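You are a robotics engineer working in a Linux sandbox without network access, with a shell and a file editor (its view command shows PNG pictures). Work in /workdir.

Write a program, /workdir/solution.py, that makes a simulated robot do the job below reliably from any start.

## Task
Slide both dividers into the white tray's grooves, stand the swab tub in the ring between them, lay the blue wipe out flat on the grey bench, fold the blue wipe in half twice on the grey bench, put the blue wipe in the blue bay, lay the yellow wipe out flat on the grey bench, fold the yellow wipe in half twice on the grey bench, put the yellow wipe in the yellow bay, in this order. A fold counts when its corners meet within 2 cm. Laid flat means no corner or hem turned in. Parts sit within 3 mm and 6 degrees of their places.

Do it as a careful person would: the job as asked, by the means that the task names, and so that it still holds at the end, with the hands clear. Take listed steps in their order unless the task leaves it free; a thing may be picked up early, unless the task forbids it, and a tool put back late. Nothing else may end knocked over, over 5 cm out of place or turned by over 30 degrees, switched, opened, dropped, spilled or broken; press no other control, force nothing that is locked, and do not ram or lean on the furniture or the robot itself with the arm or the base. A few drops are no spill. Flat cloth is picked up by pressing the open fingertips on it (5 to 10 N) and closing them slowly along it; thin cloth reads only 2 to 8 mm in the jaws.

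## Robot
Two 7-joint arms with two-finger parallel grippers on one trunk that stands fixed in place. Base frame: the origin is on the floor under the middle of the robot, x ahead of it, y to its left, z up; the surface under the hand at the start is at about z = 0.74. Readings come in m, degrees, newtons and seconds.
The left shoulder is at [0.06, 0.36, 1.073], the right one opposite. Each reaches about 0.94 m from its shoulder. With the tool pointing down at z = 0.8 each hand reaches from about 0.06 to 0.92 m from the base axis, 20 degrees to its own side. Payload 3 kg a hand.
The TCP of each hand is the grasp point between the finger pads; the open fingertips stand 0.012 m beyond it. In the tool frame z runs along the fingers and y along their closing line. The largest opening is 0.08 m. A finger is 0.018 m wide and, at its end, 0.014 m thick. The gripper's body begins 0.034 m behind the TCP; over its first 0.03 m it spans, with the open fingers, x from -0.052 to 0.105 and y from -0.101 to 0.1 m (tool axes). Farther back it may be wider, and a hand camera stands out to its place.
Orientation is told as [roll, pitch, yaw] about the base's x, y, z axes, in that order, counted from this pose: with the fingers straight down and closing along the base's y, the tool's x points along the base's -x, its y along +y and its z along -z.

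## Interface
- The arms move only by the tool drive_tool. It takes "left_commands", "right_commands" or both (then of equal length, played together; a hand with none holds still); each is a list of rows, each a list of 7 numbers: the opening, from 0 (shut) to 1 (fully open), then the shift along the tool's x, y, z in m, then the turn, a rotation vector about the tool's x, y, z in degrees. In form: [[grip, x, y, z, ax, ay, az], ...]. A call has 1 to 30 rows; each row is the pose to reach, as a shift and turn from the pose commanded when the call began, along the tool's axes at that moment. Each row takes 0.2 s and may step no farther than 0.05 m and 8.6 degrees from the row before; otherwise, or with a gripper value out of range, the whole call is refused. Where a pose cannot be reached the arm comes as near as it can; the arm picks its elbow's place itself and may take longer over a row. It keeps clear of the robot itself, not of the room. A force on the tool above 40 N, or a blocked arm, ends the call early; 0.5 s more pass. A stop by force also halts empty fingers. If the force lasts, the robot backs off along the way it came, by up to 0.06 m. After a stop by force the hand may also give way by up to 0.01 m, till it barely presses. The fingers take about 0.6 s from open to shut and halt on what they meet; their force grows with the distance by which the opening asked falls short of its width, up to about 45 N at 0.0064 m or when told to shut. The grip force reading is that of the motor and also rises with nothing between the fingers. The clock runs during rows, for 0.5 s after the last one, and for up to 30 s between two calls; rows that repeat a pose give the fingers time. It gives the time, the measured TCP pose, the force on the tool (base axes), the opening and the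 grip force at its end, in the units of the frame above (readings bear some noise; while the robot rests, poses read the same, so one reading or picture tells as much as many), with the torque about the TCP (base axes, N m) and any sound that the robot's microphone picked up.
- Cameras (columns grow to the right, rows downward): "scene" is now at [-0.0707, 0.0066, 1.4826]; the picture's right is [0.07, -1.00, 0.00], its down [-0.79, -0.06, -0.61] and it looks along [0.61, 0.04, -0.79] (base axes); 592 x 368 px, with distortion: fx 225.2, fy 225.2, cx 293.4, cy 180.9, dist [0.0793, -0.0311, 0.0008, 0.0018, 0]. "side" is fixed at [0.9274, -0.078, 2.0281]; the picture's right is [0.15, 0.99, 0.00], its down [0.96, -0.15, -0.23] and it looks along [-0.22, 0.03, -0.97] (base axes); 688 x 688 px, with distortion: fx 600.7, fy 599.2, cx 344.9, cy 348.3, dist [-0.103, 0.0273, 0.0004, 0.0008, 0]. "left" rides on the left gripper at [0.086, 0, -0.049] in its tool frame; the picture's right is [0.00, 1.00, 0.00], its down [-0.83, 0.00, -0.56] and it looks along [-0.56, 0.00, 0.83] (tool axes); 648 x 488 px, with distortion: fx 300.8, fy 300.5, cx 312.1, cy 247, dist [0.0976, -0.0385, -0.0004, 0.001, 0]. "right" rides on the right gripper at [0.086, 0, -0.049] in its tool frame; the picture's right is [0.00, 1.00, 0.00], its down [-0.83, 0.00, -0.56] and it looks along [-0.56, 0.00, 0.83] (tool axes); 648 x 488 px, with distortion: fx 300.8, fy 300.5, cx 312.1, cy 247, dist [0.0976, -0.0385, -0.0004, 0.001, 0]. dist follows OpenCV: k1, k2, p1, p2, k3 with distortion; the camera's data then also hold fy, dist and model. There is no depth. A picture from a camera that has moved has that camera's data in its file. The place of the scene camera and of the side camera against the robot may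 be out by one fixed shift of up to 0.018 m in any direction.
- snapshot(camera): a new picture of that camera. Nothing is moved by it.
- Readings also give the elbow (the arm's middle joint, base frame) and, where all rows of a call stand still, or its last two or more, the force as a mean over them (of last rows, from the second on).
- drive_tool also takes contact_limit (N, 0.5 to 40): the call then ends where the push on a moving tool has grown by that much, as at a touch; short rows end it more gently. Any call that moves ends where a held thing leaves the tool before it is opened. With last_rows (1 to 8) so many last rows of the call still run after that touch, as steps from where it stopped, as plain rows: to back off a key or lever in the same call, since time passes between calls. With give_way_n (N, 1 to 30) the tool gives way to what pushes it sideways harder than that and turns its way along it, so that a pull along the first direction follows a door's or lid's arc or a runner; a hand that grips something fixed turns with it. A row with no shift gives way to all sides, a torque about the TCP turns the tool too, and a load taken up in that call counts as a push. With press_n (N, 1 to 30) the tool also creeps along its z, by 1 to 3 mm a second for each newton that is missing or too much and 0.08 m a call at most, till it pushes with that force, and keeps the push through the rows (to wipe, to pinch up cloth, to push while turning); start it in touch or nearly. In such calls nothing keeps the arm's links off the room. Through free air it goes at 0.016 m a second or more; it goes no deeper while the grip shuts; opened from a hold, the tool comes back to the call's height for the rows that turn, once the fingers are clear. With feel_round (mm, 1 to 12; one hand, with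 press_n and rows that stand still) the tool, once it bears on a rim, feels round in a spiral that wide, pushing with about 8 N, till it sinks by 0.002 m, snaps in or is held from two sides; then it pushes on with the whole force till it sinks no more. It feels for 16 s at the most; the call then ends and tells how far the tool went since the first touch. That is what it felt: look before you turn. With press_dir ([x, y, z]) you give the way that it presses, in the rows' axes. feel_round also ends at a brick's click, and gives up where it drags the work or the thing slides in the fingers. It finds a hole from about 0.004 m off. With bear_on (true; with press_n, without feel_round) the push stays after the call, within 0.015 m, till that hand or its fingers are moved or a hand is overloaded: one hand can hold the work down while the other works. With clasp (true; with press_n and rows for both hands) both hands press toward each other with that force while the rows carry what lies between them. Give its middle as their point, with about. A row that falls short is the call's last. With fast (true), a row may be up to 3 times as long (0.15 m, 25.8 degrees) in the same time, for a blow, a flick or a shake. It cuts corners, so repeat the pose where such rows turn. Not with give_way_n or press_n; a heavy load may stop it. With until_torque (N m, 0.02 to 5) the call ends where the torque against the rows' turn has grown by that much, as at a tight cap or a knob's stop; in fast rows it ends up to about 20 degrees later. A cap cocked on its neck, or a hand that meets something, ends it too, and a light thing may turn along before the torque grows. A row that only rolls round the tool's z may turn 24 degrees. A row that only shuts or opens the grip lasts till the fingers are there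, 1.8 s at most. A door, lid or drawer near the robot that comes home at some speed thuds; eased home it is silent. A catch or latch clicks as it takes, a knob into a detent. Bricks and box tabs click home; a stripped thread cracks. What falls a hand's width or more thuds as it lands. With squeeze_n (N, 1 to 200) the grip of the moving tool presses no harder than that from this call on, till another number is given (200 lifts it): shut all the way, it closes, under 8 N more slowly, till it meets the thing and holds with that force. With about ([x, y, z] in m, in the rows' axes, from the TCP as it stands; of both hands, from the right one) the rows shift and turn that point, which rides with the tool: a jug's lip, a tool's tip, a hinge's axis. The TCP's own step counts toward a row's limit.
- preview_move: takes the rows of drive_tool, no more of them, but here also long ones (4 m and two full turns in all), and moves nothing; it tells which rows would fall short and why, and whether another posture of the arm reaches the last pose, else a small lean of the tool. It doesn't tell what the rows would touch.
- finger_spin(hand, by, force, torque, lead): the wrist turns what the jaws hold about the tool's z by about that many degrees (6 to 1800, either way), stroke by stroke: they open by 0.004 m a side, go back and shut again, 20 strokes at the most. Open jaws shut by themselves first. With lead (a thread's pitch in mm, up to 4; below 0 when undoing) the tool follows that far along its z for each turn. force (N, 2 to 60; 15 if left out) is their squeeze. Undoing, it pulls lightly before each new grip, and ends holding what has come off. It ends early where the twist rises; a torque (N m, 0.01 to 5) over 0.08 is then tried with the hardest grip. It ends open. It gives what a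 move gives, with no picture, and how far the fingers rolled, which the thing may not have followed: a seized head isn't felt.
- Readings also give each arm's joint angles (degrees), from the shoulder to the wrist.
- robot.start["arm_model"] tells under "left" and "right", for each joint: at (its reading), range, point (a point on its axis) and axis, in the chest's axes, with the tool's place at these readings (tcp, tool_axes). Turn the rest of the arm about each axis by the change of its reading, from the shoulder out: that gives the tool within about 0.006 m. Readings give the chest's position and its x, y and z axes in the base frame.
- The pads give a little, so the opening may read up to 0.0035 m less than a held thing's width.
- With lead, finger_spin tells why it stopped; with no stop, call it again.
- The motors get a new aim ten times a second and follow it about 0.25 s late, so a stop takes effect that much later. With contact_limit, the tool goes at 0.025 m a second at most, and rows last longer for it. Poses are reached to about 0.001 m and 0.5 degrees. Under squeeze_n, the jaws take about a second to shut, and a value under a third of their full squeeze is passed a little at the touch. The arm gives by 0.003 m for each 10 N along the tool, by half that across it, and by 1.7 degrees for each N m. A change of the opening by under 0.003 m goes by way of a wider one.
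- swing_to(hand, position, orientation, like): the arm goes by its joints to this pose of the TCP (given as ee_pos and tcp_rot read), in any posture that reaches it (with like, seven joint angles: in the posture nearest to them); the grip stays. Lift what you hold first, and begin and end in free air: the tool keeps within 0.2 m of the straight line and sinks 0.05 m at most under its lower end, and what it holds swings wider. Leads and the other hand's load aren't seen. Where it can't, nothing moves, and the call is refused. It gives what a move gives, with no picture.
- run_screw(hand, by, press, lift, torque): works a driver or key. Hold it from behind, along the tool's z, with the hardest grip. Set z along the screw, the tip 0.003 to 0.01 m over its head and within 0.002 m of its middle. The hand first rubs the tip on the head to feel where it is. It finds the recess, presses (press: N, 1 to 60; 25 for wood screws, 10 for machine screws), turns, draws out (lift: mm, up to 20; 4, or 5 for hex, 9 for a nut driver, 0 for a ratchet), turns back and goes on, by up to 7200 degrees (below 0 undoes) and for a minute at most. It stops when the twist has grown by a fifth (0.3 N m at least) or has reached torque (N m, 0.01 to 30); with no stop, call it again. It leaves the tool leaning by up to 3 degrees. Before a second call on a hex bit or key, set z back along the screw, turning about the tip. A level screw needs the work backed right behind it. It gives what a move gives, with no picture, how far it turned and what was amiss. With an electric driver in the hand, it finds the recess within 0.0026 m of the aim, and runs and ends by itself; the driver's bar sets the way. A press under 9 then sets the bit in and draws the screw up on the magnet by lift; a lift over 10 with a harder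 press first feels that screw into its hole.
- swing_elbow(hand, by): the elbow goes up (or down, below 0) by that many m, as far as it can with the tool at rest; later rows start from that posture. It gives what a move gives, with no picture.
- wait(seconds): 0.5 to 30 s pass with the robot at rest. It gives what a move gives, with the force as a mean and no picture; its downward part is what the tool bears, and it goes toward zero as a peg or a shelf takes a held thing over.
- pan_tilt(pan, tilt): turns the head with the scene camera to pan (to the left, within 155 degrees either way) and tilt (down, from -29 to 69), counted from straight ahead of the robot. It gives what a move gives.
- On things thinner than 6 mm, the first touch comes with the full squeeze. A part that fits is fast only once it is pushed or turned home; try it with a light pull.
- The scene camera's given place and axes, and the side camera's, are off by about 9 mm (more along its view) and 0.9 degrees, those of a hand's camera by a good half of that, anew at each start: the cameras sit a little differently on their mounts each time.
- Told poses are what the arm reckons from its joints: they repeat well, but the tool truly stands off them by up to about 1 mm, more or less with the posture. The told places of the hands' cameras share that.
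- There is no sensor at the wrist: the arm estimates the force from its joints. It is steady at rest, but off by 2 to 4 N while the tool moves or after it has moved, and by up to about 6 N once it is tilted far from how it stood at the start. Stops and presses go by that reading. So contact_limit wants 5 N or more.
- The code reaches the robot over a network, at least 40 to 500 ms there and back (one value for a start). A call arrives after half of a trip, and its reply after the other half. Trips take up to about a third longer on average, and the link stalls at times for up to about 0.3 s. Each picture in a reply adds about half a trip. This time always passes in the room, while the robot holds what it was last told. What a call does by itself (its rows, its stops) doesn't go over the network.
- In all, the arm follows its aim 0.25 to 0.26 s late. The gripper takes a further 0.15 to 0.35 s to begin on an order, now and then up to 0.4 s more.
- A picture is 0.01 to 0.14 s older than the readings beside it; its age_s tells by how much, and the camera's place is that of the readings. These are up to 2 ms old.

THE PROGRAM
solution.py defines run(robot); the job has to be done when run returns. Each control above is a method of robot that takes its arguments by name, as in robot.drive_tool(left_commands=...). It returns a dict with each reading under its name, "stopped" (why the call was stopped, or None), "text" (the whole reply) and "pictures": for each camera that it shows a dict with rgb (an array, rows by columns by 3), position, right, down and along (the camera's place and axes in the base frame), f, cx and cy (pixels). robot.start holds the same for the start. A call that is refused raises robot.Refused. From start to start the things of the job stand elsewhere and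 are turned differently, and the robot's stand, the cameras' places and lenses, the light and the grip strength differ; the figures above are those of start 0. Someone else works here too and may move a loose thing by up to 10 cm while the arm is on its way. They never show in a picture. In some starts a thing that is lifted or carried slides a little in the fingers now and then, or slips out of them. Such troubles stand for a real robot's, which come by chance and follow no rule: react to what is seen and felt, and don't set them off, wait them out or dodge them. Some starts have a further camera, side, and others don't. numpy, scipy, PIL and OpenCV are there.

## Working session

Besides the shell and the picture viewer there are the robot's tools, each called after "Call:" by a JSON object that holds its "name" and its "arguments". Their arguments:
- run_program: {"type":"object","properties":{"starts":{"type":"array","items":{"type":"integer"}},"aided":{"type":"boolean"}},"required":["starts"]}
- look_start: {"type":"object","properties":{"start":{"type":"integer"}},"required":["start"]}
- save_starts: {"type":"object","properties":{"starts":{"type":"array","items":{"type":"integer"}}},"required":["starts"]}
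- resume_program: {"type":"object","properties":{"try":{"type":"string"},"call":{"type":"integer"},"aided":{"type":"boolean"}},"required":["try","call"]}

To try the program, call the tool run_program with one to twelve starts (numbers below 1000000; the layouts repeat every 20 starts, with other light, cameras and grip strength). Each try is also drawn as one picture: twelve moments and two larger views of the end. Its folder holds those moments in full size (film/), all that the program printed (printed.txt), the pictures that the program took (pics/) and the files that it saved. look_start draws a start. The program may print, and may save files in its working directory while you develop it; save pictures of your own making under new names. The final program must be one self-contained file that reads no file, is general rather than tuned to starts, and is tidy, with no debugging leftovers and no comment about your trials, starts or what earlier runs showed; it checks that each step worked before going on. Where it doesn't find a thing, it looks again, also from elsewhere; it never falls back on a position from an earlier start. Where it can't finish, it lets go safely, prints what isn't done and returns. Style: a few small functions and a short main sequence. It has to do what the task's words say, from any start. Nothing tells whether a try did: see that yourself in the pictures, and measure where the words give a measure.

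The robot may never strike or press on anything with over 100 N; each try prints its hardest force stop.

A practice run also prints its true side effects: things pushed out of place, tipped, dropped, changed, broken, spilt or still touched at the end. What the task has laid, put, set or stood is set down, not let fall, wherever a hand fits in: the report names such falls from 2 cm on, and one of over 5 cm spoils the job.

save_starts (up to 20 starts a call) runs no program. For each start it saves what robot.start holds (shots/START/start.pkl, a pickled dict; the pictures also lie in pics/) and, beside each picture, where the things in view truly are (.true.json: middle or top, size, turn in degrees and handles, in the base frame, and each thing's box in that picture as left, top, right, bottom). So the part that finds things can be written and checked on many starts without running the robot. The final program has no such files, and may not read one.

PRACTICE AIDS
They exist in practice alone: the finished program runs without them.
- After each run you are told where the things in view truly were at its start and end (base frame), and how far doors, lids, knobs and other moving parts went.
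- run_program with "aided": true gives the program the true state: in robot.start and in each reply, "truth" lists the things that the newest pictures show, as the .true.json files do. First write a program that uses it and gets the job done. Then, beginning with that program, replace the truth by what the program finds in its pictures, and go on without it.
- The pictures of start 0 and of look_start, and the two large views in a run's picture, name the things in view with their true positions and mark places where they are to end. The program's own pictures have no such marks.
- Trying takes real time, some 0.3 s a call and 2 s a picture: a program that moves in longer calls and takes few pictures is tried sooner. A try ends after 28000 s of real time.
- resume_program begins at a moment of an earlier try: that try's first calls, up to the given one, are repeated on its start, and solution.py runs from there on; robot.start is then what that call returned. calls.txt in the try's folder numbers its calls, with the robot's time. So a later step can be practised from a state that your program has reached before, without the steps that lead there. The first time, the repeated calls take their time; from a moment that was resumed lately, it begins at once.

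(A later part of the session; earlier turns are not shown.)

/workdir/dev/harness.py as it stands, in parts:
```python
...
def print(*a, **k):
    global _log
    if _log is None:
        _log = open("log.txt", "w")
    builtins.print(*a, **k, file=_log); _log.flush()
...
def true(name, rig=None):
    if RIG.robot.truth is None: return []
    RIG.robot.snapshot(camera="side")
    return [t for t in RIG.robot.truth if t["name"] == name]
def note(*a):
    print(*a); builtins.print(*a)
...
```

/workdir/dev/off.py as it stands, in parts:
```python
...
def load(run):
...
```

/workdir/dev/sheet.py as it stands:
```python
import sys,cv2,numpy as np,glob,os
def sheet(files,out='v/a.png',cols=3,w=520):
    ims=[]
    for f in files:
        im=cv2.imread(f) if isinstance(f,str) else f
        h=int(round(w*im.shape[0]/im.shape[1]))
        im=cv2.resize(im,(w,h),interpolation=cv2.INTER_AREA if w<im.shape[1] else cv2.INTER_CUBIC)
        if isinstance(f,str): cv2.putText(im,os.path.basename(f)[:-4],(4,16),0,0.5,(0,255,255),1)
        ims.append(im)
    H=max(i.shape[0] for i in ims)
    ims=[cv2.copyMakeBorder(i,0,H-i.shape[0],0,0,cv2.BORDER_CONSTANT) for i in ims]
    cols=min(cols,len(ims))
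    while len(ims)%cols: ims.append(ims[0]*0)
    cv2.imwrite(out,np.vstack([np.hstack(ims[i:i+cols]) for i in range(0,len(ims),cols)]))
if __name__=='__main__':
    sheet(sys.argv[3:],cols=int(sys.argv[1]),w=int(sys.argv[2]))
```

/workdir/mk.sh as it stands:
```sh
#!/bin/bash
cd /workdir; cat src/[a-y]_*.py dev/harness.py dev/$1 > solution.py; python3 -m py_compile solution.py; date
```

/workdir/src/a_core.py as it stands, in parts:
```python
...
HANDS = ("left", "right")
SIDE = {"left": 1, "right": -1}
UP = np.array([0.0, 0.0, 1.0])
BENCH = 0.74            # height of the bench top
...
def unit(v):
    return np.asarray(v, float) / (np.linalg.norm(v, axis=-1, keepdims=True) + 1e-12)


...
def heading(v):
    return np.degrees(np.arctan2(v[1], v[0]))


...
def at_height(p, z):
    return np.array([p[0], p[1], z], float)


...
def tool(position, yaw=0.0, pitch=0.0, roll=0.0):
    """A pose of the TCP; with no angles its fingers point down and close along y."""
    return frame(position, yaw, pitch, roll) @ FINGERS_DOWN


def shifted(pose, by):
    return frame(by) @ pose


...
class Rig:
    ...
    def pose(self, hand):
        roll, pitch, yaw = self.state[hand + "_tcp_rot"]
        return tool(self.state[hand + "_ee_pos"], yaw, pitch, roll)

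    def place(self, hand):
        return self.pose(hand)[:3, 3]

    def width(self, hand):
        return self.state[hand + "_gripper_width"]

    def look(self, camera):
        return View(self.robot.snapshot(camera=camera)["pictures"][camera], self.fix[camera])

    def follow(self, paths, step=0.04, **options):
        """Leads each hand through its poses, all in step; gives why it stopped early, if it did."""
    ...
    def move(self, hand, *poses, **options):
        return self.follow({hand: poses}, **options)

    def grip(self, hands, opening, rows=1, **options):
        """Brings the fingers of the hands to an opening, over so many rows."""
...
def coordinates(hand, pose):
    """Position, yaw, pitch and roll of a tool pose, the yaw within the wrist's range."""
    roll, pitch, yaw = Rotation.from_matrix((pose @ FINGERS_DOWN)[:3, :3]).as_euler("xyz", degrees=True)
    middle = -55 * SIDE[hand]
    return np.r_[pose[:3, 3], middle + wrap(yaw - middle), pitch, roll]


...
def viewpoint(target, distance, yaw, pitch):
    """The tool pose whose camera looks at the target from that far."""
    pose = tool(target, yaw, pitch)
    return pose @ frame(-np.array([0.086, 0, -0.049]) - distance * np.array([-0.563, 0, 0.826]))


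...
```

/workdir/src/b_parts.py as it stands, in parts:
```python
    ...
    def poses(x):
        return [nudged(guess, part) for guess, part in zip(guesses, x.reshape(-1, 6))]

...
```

```bash
cd /workdir; cut -c1-190 runs/004_start17/log.txt | sed -n '9,38p'; grep -h "calib\|in hand\|depth\|green" runs/004_*/log.txt; python3 dev/sheet.py 4 440 $(ls runs/004_start17/pics/*right.png | tail -n +6 | sed -n '1,4p;9,13p') $(ls runs/004_start17/pics/*left.png | tail -n 3)
```

```text
[9] snap right #4
calib right [-0.0041 -0.0025 -0.008   0.0044  0.0055  0.0028 -0.0127 -0.0077 -0.0017 -0.     -0.     -0.0317] 0.9972329828444937
tray [ 0.6397 -0.2991  0.7423] -0.1390353713631438
[10] t15.3  r:[0.6928,-0.2997,0.9905][0.1,0.0,0.1] F[0.7,-1.3,1.1] w0.08 ey-0.35 j[3,19,2,104,0,56,5]
[11] snap right #5
fit red [[0.8554, -0.3264, 0.746, 37.1359, 0.0, 0.0], [0.8902, -0.2998, 0.746, 37.1959, -0.0, 0.0]] 0.8
[12] t18.1  r:[0.8472,-0.3323,0.8598][-0.2,-9.9,37.2] F[3.9,-3.2,1.4] w0.08 ey-0.37 j[-5,54,9,68,-2,49,-36]
[13] snap right #6
fit red [[0.8546, -0.3266, 0.746, 37.0308, -0.0, -0.0], [0.8902, -0.3005, 0.746, 36.9842, -0.0, 0.0]] 0.67
[14] t20.2  r:[0.8549,-0.3265,0.8021][0.2,-10.3,37.1] F[1.8,-0.8,3.5] w0.062 ey-0.37 j[-4,62,9,63,-2,46,-36]
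[15] t22.2  r:[0.8549,-0.3265,0.8017][0.2,-10.3,37.1] F[2.5,-0.8,2.0] w0.0432 ey-0.37 j[-4,62,9,63,-2,46,-36]
[16] t23.7  r:[0.8544,-0.3264,0.8313][0.2,-10.3,37.1] F[1.2,-1.9,0.4] w0.043 ey-0.37 j[-4,59,9,64,-2,48,-35]
[17] t24.8  r:[0.8553,-0.3267,0.9016][0.2,-10.2,37.1] F[0.9,-1.0,1.7] w0.043 ey-0.37 j[-5,53,10,65,-2,54,-35]
[18] t29.1  r:[0.6398,-0.3277,0.8734][0.0,-10.4,-90.0] F[0.9,-2.3,4.6] w0.0428 ey-0.29 j[29,24,-24,120,0,38,97]
[19] snap right #7
fit red [[0.639, -0.3298, 0.8059, -89.2069, 0.4804, 1.1872]] 0.84
in hand change [ 0.0023 -0.0007 -0.0118  0.9     0.5776  1.3854]
[20] t30.8  r:[0.6395,-0.3282,0.8441][0.5,-10.3,-90.5] F[2.5,-0.4,3.3] w0.0428 ey-0.29 j[28,27,-23,120,0,34,97]
[21] snap right #8
[22] t33.6 {'contact_limit': 10} r:[0.6398,-0.3283,0.8098][-0.3,-10.4,-90.0] F[1.1,-3.1,-0.1] w0.0428 ey-0.28 j[27,32,-21,119,2,32,96]  !! stopped in row 3 (right hand): the force on the too
depth short [0.0003 0.0001 0.0117]
[23] t35.2  r:[0.6387,-0.3284,0.8098][0.2,-10.4,-90.1] F[1.9,-1.8,-0.7] w0.0597 ey-0.28 j[27,32,-21,119,2,31,96]
[24] t36.5  r:[0.6391,-0.3289,0.9093][0.2,-10.4,-90.1] F[1.8,-1.0,0.3] w0.0597 ey-0.30 j[30,20,-25,120,-2,42,97]
[25] t40.4  r:[0.6927,-0.2994,0.9903][0.0,-0.1,0.2] F[0.3,-2.4,-1.3] w0.0798 ey-0.33 j[13,19,-8,104,3,55,3]
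[26] snap right #9
fit red [[0.89, -0.3, 0.746, 37.2102, -0.0, 0.0]] 0.77
[27] t43.5  r:[0.8734,-0.3119,0.857][0.0,-20.0,37.2] F[0.6,0.8,0.9] w0.0798 ey-0.36 j[-2,56,6,67,9,40,-43]
[28] snap right #10
fit red [[0.8908, -0.2996, 0.7451, 37.0624, 0.0, -0.0]] 0.65
[29] t45.5  r:[0.8901,-0.2995,0.8][0.0,-19.9,37.2] F[2.1,-1.5,1.8] w0.0617 ey-0.36 j[0,68,6,55,8,40,-42]
calib right [-0.0052  0.0065 -0.0045 -0.0004  0.0034 -0.0011  0.0023 -0.0017 -0.0011 -0.     -0.      0.0124] 1.0
in hand change [ 0.0007 -0.0013 -0.0012  0.4883  0.1318  0.5873]
depth short [-0.     -0.      0.0011]
in hand change [ 0.0009 -0.0007 -0.0012  0.4986  0.7233  0.5669]
depth short [0.0007 0.0002 0.0013]
fit green [[0.7949, -0.055, 0.74, -0.0, 0.0, -0.0]] 0.65
fit green [[0.7942, -0.0549, 0.74, 0.0, 0.0, 0.0]] 0.58
depth short [-0.0002 -0.0003  0.0009]
calib left [-0.0039 -0.0005 -0.0043 -0.0012  0.0121 -0.0057  0.0015  0.0003  0.0018 -0.     -0.      0.0042] 0.8493761140819964
calib right [-0.0023 -0.0018 -0.0024 -0.0025 -0.0026 -0.0001 -0.0149  0.0042 -0.001  -0.      0.      0.0051] 1.0
in hand change [ 0.0017 -0.0013 -0.0009 -0.0036  0.1319  0.5304]
depth short [0.0008 0.0002 0.0009]
in hand change [ 0.0016 -0.0006 -0.0009  0.6148  0.7426  0.3419]
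depth short [0.001 0.001 0.001]
fit green [[0.8898, -0.1005, 0.74, 0.0, 0.0, -0.0]] 0.66
fit green [[0.8903, -0.101, 0.74, -0.0, 0.0, -0.0]] 0.63
depth short [ 0.0001 -0.0012  0.0078]
calib left [-0.0031  0.0039 -0.0031  0.0014  0.0092 -0.0068  0.0025 -0.0006  0.     -0.      0.      0.0028] 0.8561215370866846
calib right [-0.0019  0.0034 -0.0047 -0.0056 -0.0033 -0.0095 -0.0104  0.0012 -0.0011 -0.      0.     -0.0031] 1.0
in hand change [ 0.0006 -0.0004 -0.004  -0.1266 -0.0717 -0.3273]
depth short [ 0.0002 -0.      0.004 ]
in hand change [ 0.0009 -0.0015 -0.0014  0.4537  0.5637  0.3757]
depth short [0.0009 0.0003 0.0011]
fit green [[0.7164, -0.0889, 0.74, -0.0, 0.0, -0.0]] 0.62
fit green [[0.7161, -0.0892, 0.74, -0.0, 0.0, -0.0]] 0.58
depth short [0.0003 0.0007 0.0067]
calib left [ 0.0018 -0.0001 -0.0042  0.001   0.0044  0.0004  0.0006  0.0004  0.     -0.      0.     -0.0008] 0.8666061705989111
calib right [-0.0041 -0.0025 -0.008   0.0044  0.0055  0.0028 -0.0127 -0.0077 -0.0017 -0.     -0.     -0.0317] 0.9972329828444937
in hand change [ 0.0023 -0.0007 -0.0118  0.9     0.5776  1.3854]
depth short [0.0003 0.0001 0.0117]
in hand change [ 0.0001 -0.0005 -0.0038  0.6214  1.3992  0.4444]
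depth short [-0.0001 -0.0007  0.0041]
fit green [[0.7943, -0.125, 0.74, -0.0, 0.0, -0.0]] 0.63
fit green [[0.7932, -0.1258, 0.74, 0.0, 0.0, 0.0]] 0.55
depth short [-0.0003 -0.0009  0.0016]
calib left [ 0.001  -0.0017 -0.0042 -0.0132  0.0091  0.009  -0.0011  0.0003  0.      0.      0.     -0.001 ] 0.8634321653189577
```

View /workdir/v/a.png

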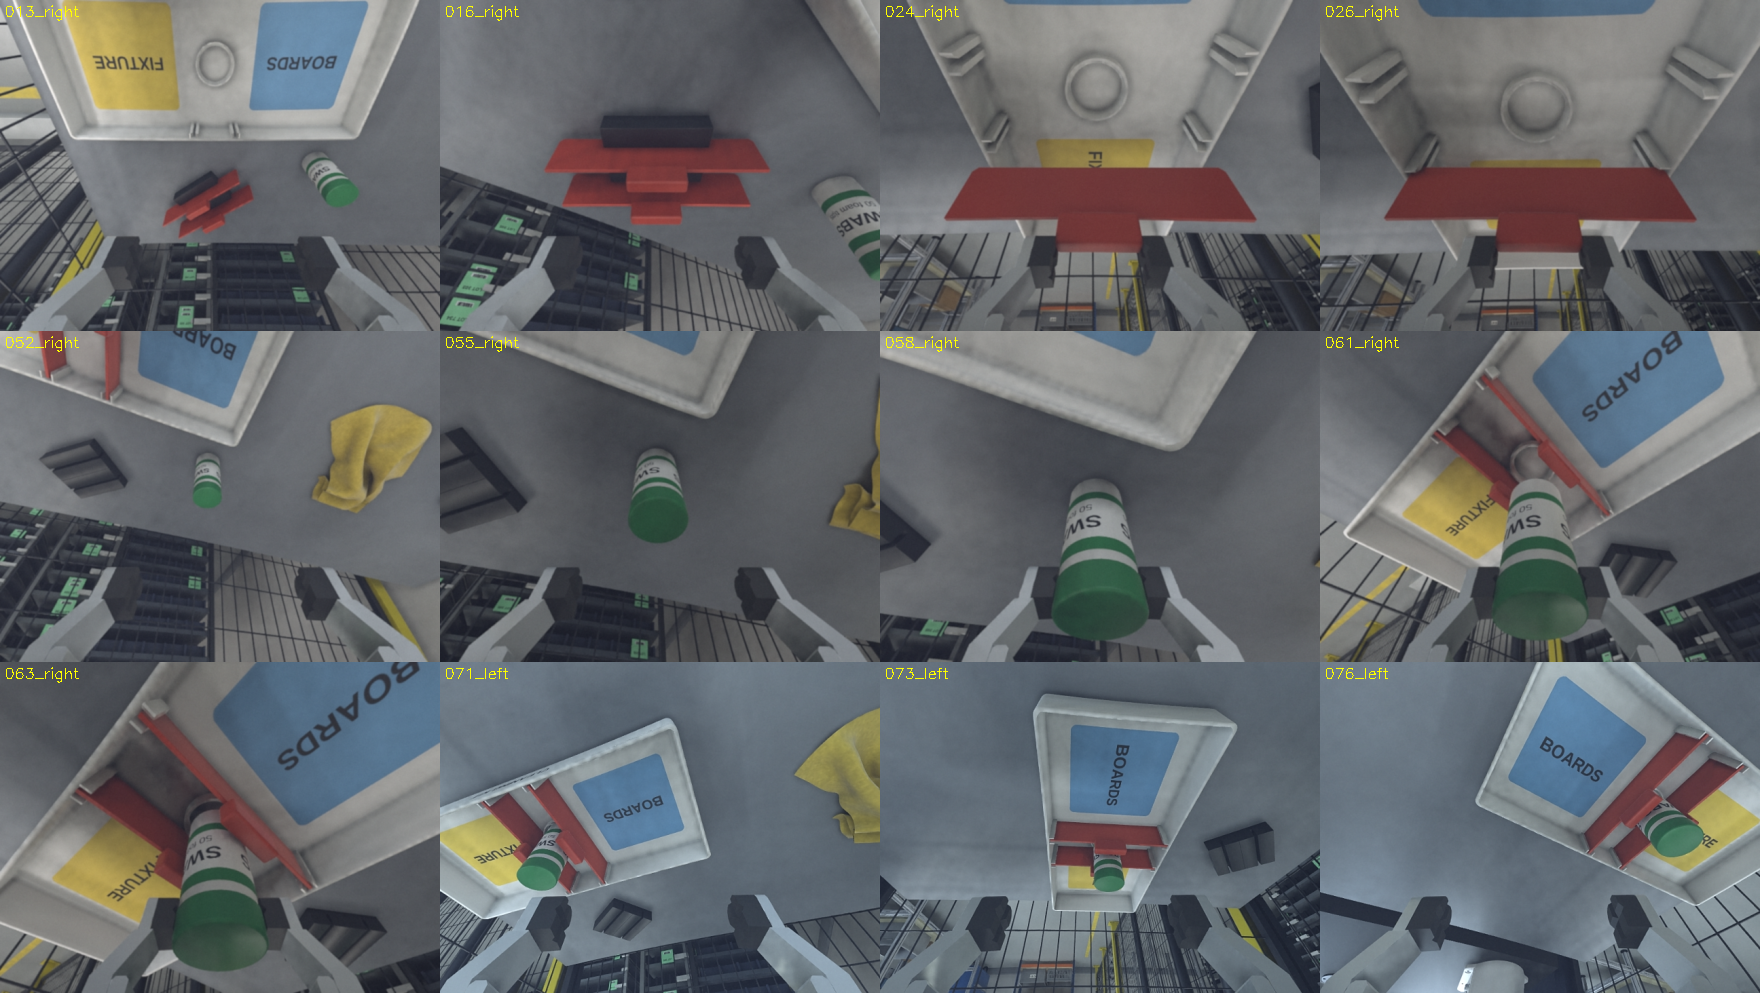

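```bash
cd /workdir; cat > dev/x_cl1.py <<'EOF'

def corners_of(colour):
    t = true(colour + " wipe")[0]
    note(colour, t["own_corners"], t["lies_open"], t["top_z"])
    return np.array(t["own_corners"]), np.array(t["centre"])

def pinch(rig, poses, opening=0.04, z=0.757, force=7):
    for h in poses: rig.opening[h] = opening
    rig.follow({h: [shifted(p, UP * (0.82 - p[2, 3]))] for h, p in poses.items()})
    rig.follow({h: [shifted(p, UP * (z - p[2, 3]))] for h, p in poses.items()}, step=0.02)
    rig.grip(list(poses), opening, 3, press_n=force)
    rig.grip(list(poses), 0.0, 6, press_n=force)

def top(rig, c):
    rig.follow({"left": [shifted(rig.pose("left"), 0.06 * UP), viewpoint([c[0], c[1], BENCH], 0.38, -60, 22)], "right": [shifted(rig.pose("right"), 0.06 * UP), tool([0.42, -0.32, 0.98], 45)]})
    rig.look("left")

def experiment(rig):
    C, m = corners_of("yellow")
    P = {}
    for h, k in (("left", 2), ("right", 3)):
        d = unit(at_height(m - C[k], 0))
        P[h] = tool(C[k] + 0.022 * d, heading(d))
    pinch(rig, P)
    rig.look("left"); rig.look("right")
    rig.follow({h: [shifted(rig.pose(h), 0.3 * UP)] for h in HANDS})
    Y = 0.05
    def both(*pts, half=0.11):
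        return {h: [tool([x, Y + SIDE[h] * half, z], -SIDE[h] * 45) for x, z in pts] for h in HANDS}
    rig.follow(both((0.56, 1.05), half=0.10))
    rig.look("scene"); corners_of("yellow")
    rig.follow(both((0.56, 1.05), half=0.11))
    rig.look("left")
    rig.follow(both((0.55, 0.98), (0.42, 0.82), (0.34, 0.77), (0.30, 0.758)), step=0.025)
    rig.look("left")
    rig.grip(HANDS, 0.04, 3)
    rig.look("left")
    top(rig, (0.42, Y))
    C, m = corners_of("yellow")
    # fold near -> far
    P, Q = {}, {}
    for h, k, j in (("left", 2, 1), ("right", 3, 0)):
        d = unit(at_height(m - C[k], 0)); e = unit(at_height(m - C[j], 0))
        P[h] = tool(C[k] + 0.022 * d, heading(d)); Q[h] = C[j] + 0.022 * e
    pinch(rig, P)
    rig.look("left")
    paths = {}
    for h in HANDS:
        a = rig.place(h); b = at_height(Q[h], 0.76)
        paths[h] = [tool(a + (b - a) * (1 - np.cos(t)) / 2 + 0.085 * np.sin(t) * UP, coordinates(h, P[h])[3]) for t in np.linspace(0, np.pi, 16)[1:]]
    rig.follow(paths)
    rig.look("left")
    rig.grip(HANDS, 0.04, 3)
    rig.look("left")
    top(rig, (0.45, Y))
    C, m = corners_of("yellow")
EOF
./mk.sh x_cl1.py
```

```text
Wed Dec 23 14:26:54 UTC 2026
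```

Call:
{"name": "run_program", "arguments": {"starts": [0], "aided": true}}

```text
start 0: the program ran to its end; ended at 60 s after 32 calls; force stops 0; side effects: none; picture: runs/005_start0/film.png
truly, at the start (base frame, m): red divider middle [0.792, -0.352, 0.774], turned -83.0 degrees; red divider middle [0.836, -0.346, 0.774], turned -83.0 degrees; swab tub middle [0.794, -0.056, 0.785], turned -125.0 degrees; blue wipe middle [0.674, 0.419, 0.758], its own corners [[0.61, 0.477, 0.741], [0.615, 0.39, 0.741], [0.664, 0.314, 0.741], [0.759, 0.481, 0.745]], 32% lying open; grey bench top [0.62, 0.052, 0.74], turned -90.0 degrees; blue bay top [0.64, -0.187, 0.744], turned 180.0 degrees; yellow wipe middle [0.702, 0.123, 0.755], its own corners [[0.743, 0.062, 0.741], [0.78, 0.173, 0.764], [0.65, 0.233, 0.741], [0.632, 0.016, 0.745]], 43% lying open; yellow bay top [0.64, -0.409, 0.744], turned 180.0 degrees; white tray middle [0.64, -0.298, 0.762], turned 180.0 degrees; black slotted rest middle [0.814, -0.349, 0.75], turned -83.0 degrees
truly, at the end (base frame, m): red divider middle [0.792, -0.352, 0.774], turned -83.0 degrees; red divider middle [0.836, -0.346, 0.774], turned -83.0 degrees; swab tub middle [0.794, -0.056, 0.785], turned -125.0 degrees; blue wipe middle [0.674, 0.419, 0.758], its own corners [[0.61, 0.477, 0.741], [0.615, 0.39, 0.741], [0.664, 0.314, 0.741], [0.759, 0.481, 0.745]], 32% lying open; grey bench top [0.62, 0.052, 0.74], turned -90.0 degrees; blue bay top [0.64, -0.187, 0.744], turned 180.0 degrees; yellow wipe middle [0.481, 0.04, 0.744], its own corners [[0.505, -0.085, 0.741], [0.506, 0.16, 0.741], [0.48, 0.152, 0.754], [0.481, -0.076, 0.749]], 43% lying open; yellow bay top [0.64, -0.409, 0.744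], turned 180.0 degrees; white tray middle [0.64, -0.298, 0.762], turned 180.0 degrees
yellow [[0.743, 0.062, 0.741], [0.78, 0.173, 0.764], [0.65, 0.233, 0.741], [0.632, 0.016, 0.745]] 0.43 0.786
yellow [[0.529, -0.047, 0.818], [0.582, 0.175, 0.852], [0.546, 0.165, 1.043], [0.553, -0.058, 1.048]] 0.19 1.048
yellow [[0.516, -0.078, 0.743], [0.517, 0.167, 0.741], [0.283, 0.17, 0.751], [0.275, -0.068, 0.75]] 0.97 0.753
yellow [[0.505, -0.085, 0.741], [0.506, 0.16, 0.741], [0.48, 0.152, 0.754], [0.481, -0.076, 0.749]] 0.43 0.762
real 162 elbows [0.3372, -0.369]
```

```bash
cd /workdir; d=$(ls -d runs/* | tail -1); grep -v snap $d/log.txt | sed 's/ ey[^]]*]//g' | cut -c1-200;  python3 dev/sheet.py 4 440 $(ls $d/pics/*.png | grep -v "side\|/000")
```

```text
yellow [[0.743, 0.062, 0.741], [0.78, 0.173, 0.764], [0.65, 0.233, 0.741], [0.632, 0.016, 0.745]] 0.43 0.786
[2] t2.9  l:[0.6597,0.2139,0.82][0.1,0.1,-64.8] F[1.1,-0.2,0.2] w0.04 r:[0.6433,0.0342,0.8199][-0.1,0.0,56.6] F[-0.6,-0.5,-0.1] w0.04
[3] t4.4  l:[0.6593,0.2126,0.7567][0.1,0.1,-64.8] F[1.3,1.5,1.5] w0.04 r:[0.6443,0.035,0.7573][-0.1,0.0,57.1] F[0.1,-0.6,0.7] w0.04
[4] t5.8 {'press_n': 7} l:[0.6592,0.2132,0.7538][0.0,0.0,-64.8] F[0.6,1.4,5.5] w0.04 r:[0.6453,0.0352,0.7536][0.0,-0.2,57.1] F[0.5,-1.3,6.5] w0.04
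[5] t14.3 {'press_n': 7} l:[0.6596,0.2128,0.7537][0.0,-0.1,-64.3] F[0.9,1.3,7.0] w0.0022 r:[0.6458,0.0355,0.7536][0.0,-0.3,57.2] F[0.6,-2.2,6.8] w0.002
[8] t17.1  l:[0.6591,0.2135,1.0503][-0.1,-0.1,-64.3] F[0.5,0.1,-0.4] w0.0022 r:[0.6456,0.036,1.0485][0.2,0.1,57.2] F[-0.3,0.8,-3.2] w0.0018
[9] t18.8  l:[0.5599,0.1495,1.0493][0.0,-0.1,-45.4] F[0.0,0.3,0.8] w0.0022 r:[0.56,-0.0498,1.0505][-0.1,-0.4,45.1] F[-0.5,0.8,-0.9] w0.0018
yellow [[0.529, -0.047, 0.818], [0.582, 0.175, 0.852], [0.546, 0.165, 1.043], [0.553, -0.058, 1.048]] 0.19 1.048
[12] t20.1  l:[0.5599,0.1583,1.0501][-0.1,-0.3,-44.9] F[-0.4,-6.4,0.4] w0.0022 r:[0.5595,-0.0577,1.0503][0.2,-0.1,44.7] F[-0.5,7.4,-0.5] w0.0018
[14] t24.6  l:[0.3003,0.1604,0.7602][-0.2,-0.1,-45.0] F[0.1,-12.7,0.9] w0.0022 r:[0.301,-0.0603,0.7598][0.1,-0.3,45.1] F[1.2,10.9,0.6] w0.002
[16] t28.4  l:[0.301,0.1576,0.7615][-0.4,-0.8,-45.1] F[0.8,0.4,-0.9] w0.0403 r:[0.302,-0.0563,0.7615][0.5,-0.9,45.0] F[0.8,-0.5,0.3] w0.0398
[18] t31.7  l:[0.4116,0.0678,1.0279][0.4,23.3,-59.5] F[1.9,-0.5,0.3] w0.0403 r:[0.4193,-0.3231,0.982][-0.4,1.0,45.0] F[1.7,-0.4,-1.1] w0.0398
yellow [[0.516, -0.078, 0.743], [0.517, 0.167, 0.741], [0.283, 0.17, 0.751], [0.275, -0.068, 0.75]] 0.97 0.753
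[21] t34.8  l:[0.2976,0.1542,0.8208][0.1,-0.1,-46.8] F[1.8,-0.2,-0.7] w0.0403 r:[0.2908,-0.0538,0.8183][-0.1,0.4,44.0] F[-0.6,-0.8,0.0] w0.0398
[22] t36.3  l:[0.2974,0.1533,0.7563][-0.4,0.0,-46.8] F[0.2,0.4,-0.2] w0.0403 r:[0.2911,-0.0529,0.757][0.0,-0.2,43.9] F[-0.2,-0.9,0.4] w0.0398
[23] t37.8 {'press_n': 7} l:[0.2978,0.1532,0.7535][-0.3,-0.2,-46.8] F[-2.7,5.3,18.5] w0.0403 r:[0.2909,-0.0529,0.7539][-0.1,-0.3,44.0] F[-0.1,-1.4,4.0] w0.0398
[24] t43.1 {'press_n': 7} l:[0.2979,0.152,0.754][0.0,-0.3,-47.0] F[0.3,-1.9,0.8] w0.0022 r:[0.2913,-0.0519,0.7537][0.0,-0.6,43.8] F[-1.6,0.1,9.3] w0.002
[26] t47.0  l:[0.5009,0.1496,0.7592][-0.7,-0.3,-46.6] F[0.1,-6.5,0.8] w0.0022 r:[0.4999,-0.0591,0.759][0.1,0.2,44.2] F[0.5,7.8,0.2] w0.002
[28] t55.8  l:[0.5009,0.1477,0.7593][-0.7,-0.3,-46.7] F[-0.2,1.6,-0.3] w0.0403 r:[0.5,-0.0575,0.7599][0.1,0.2,44.2] F[1.3,0.1,0.4] w0.04
[30] t59.0  l:[0.4405,0.0693,1.0322][0.3,22.5,-59.8] F[1.6,0.2,0.2] w0.0403 r:[0.4196,-0.3234,0.9785][-0.2,0.2,44.9] F[1.2,-0.1,0.2] w0.04
yellow [[0.505, -0.085, 0.741], [0.506, 0.16, 0.741], [0.48, 0.152, 0.754], [0.481, -0.076, 0.749]] 0.43 0.762
real 162 elbows [0.3372, -0.369]
```

View /workdir/v/a.png

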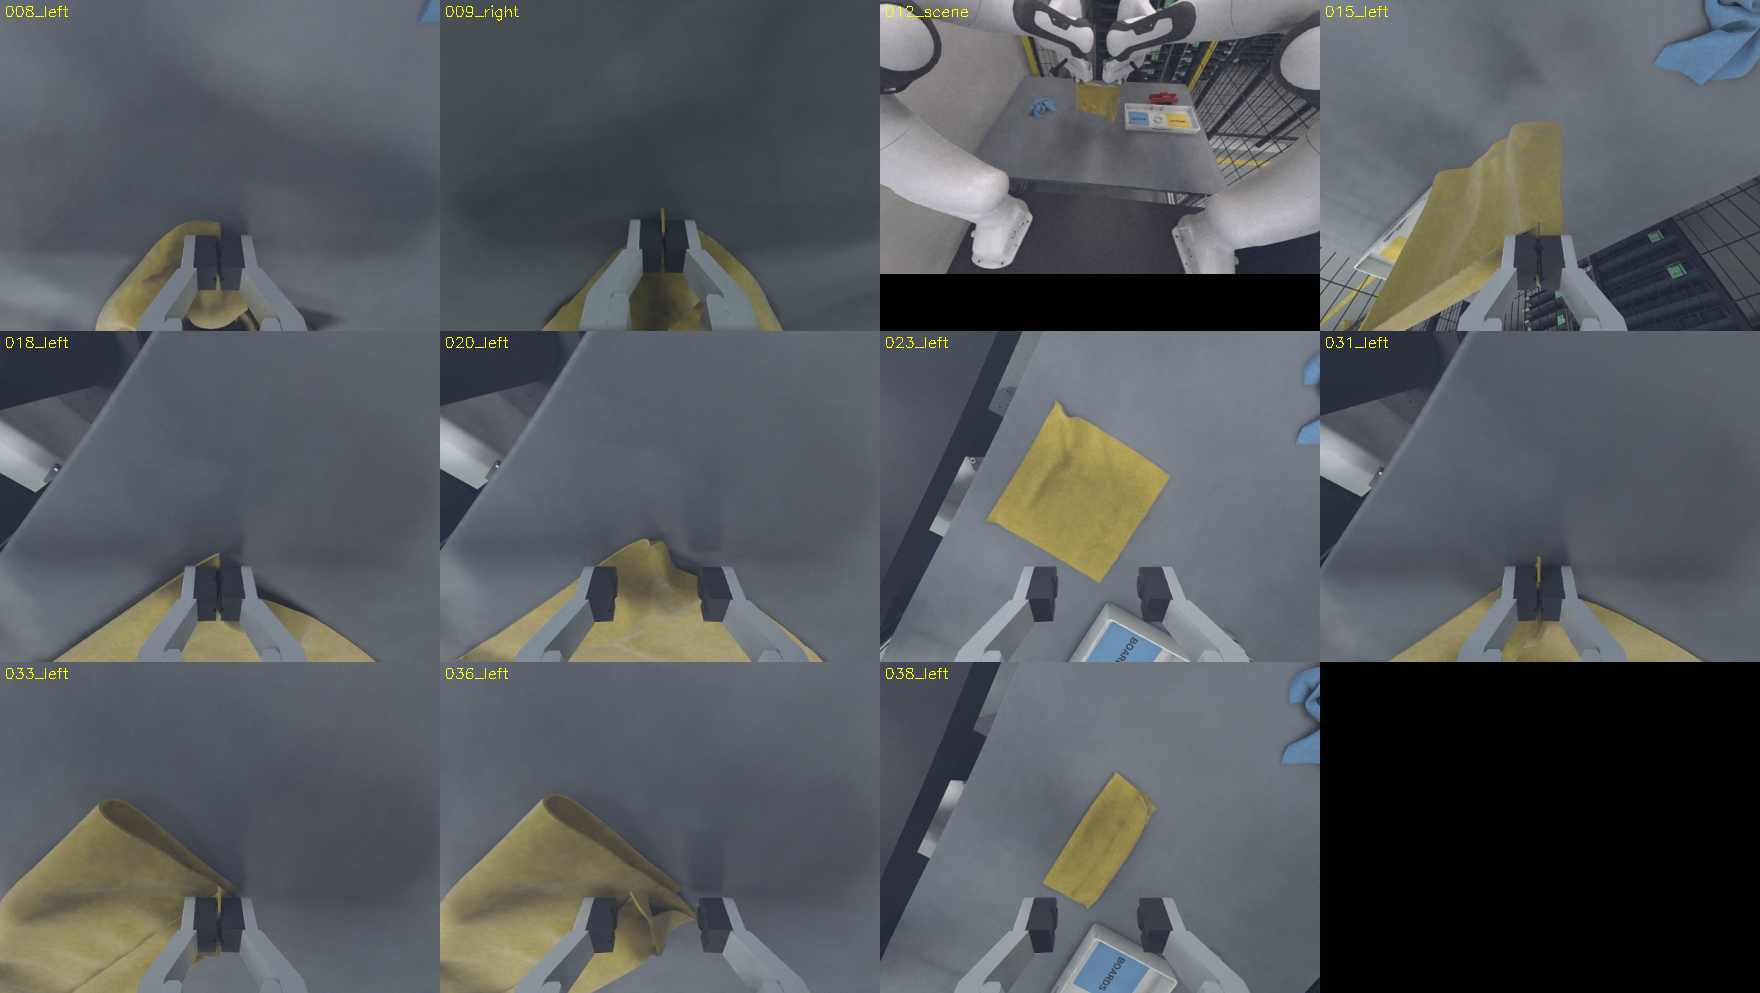

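```bash
cd /workdir; python3 - <<'EOF'
import pickle
L=[pickle.load(open(f'shots/{s}/start.pkl','rb'))['left_ee_pos'] for s in range(20)]
open('dev/harness.py','a').write(f'''
LAYOUTS = np.array({L})
def layout(rig):
    return int(np.argmin(np.linalg.norm(LAYOUTS - rig.robot.start["left_ee_pos"], axis=1)))
def corners_of(colour, tag=""):
    t = true(colour + " wipe")
    if not t: return None, None
    t = t[0]
    C = np.array(t["own_corners"])
    note(tag, "d01,12,23,30,02,13", [int(round(1000 * np.linalg.norm(C[i] - C[j]))) for i, j in ((0, 1), (1, 2), (2, 3), (3, 0), (0, 2), (1, 3))], t["lies_open"], t["top_z"])
    print(t)
    return C, np.array(t["centre"])
''')
EOF
cat > dev/x_cl2.py <<'EOF'

def pinch(rig, poses, opening=0.04, z=0.757, force=7):
    for h in poses: rig.opening[h] = opening
    rig.follow({h: [shifted(p, UP * (0.82 - p[2, 3]))] for h, p in poses.items()})
    rig.follow({h: [shifted(p, UP * (z - p[2, 3]))] for h, p in poses.items()}, step=0.02)
    rig.grip(list(poses), opening, 3, press_n=force)
    rig.grip(list(poses), 0.0, 4, press_n=force)

def top(rig, c):
    rig.follow({"left": [shifted(rig.pose("left"), 0.06 * UP), viewpoint([c[0], c[1], BENCH], c[2], -60, 22)], "right": [shifted(rig.pose("right"), 0.06 * UP), tool([0.42, -0.32, 0.98], 45)]})
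    rig.look("left")

def arc(a, b, height, yaw):
    return [tool(a + (b - a) * (1 - np.cos(t)) / 2 + height * np.sin(t) * UP, yaw) for t in np.linspace(0, np.pi, 16)[1:]]

def experiment(rig):
    k = [0, 2, 3, 4, 7, 8].index(layout(rig))
    op, inset = [(0.024, 0.012), (0.03, 0.005), (0.016, 0.008), (0.03, 0.0), (0.04, 0.008), (0.02, 0.014)][k]
    C, m = corners_of("yellow", "start")
    P = {}
    for h, i in (("left", 2), ("right", 3)):
        d = unit(at_height(m - C[i], 0))
        P[h] = tool(C[i] + 0.022 * d, heading(d))
    po = (0.04, 0.028, 0.02)[k % 3]
    pinch(rig, P, po)
    rig.follow({h: [shifted(rig.pose(h), 0.3 * UP)] for h in HANDS})
    Y = 0.05
    def both(*pts, half=0.106):
        return {h: [tool([x, Y + SIDE[h] * half, z], -SIDE[h] * 45) for x, z in pts] for h in HANDS}
    rig.follow(both((0.62, 1.03)))
    rig.follow(both((0.60, 0.98), (0.47, 0.82), (0.39, 0.77), (0.34, 0.757)), step=0.025)
    if k < 3:
        rig.grip(HANDS, 0, 3, press_n=4)
        rig.grip(HANDS, po, 3, press_n=4)
    else:
        rig.grip(HANDS, 0, 3, press_n=4)
        rig.grip(HANDS, 0.06, 3, press_n=4)
    top(rig, (0.45, Y, 0.32))
    C, m = corners_of("yellow", "flat")
    P, Q = {}, {}
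    for h, i, j, o in (("left", 2, 1, 3), ("right", 3, 0, 2)):
        d = unit(at_height(C[j] - C[i], 0)); e = unit(at_height(C[o] - C[i], 0))
        P[h] = tool(C[i] + inset * d + 0.018 * e, heading(e)); Q[h] = C[j] + 0.018 * e - 0.008 * d
    pinch(rig, P, op)
    rig.look("left")
    rig.follow({h: arc(rig.place(h), at_height(Q[h], 0.76), 0.085, coordinates(h, P[h])[3]) for h in HANDS})
    note("w", rig.width("left"), rig.width("right"))
    rig.grip(HANDS, 0.03, 2)
    rig.look("left")
    top(rig, (0.5, Y, 0.25))
    C, m = corners_of("yellow", "fold1")
    # second fold, left to right
    e = unit(at_height(C[0] - C[1], 0)); d = np.cross(UP, e)
    a = (C[1] + C[2]) / 2 - 0.045 * d + inset * e
    b = (C[0] + C[3]) / 2 - 0.045 * d - 0.008 * e
    pinch(rig, {"left": tool(a, heading(d))}, op, 0.759)
    rig.move("left", *arc(rig.place("left"), at_height(b, 0.764), 0.085, heading(d)))
    note("w", rig.width("left"))
    rig.look("left")
    rig.grip(["left"], 0.03, 2)
    top(rig, (0.5, Y - 0.06, 0.2))
    C, m = corners_of("yellow", "fold2")
    rig.move("left", tool([0.45, 0.33, 1.0], -45))
    pinch(rig, {"right": tool(m, 90 * (k % 2))}, (0.08, 0.06, 0.04)[k % 3], 0.762)
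    rig.move("right", shifted(rig.pose("right"), 0.15 * UP))
    note("w", rig.width("right"))
    rig.look("right")
    C, m = corners_of("yellow", "lifted")
    rig.move("right", tool(at_height(m, 0.764), 90 * (k % 2)))
    rig.grip(["right"], 0, 3, press_n=4)
    rig.grip(["right"], (0.08, 0.06, 0.04)[k % 3], 3, press_n=4)
    top(rig, (0.5, Y - 0.06, 0.2))
    C, m = corners_of("yellow", "put")
EOF
./mk.sh x_cl2.py
```

```text
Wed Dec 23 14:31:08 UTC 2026
```

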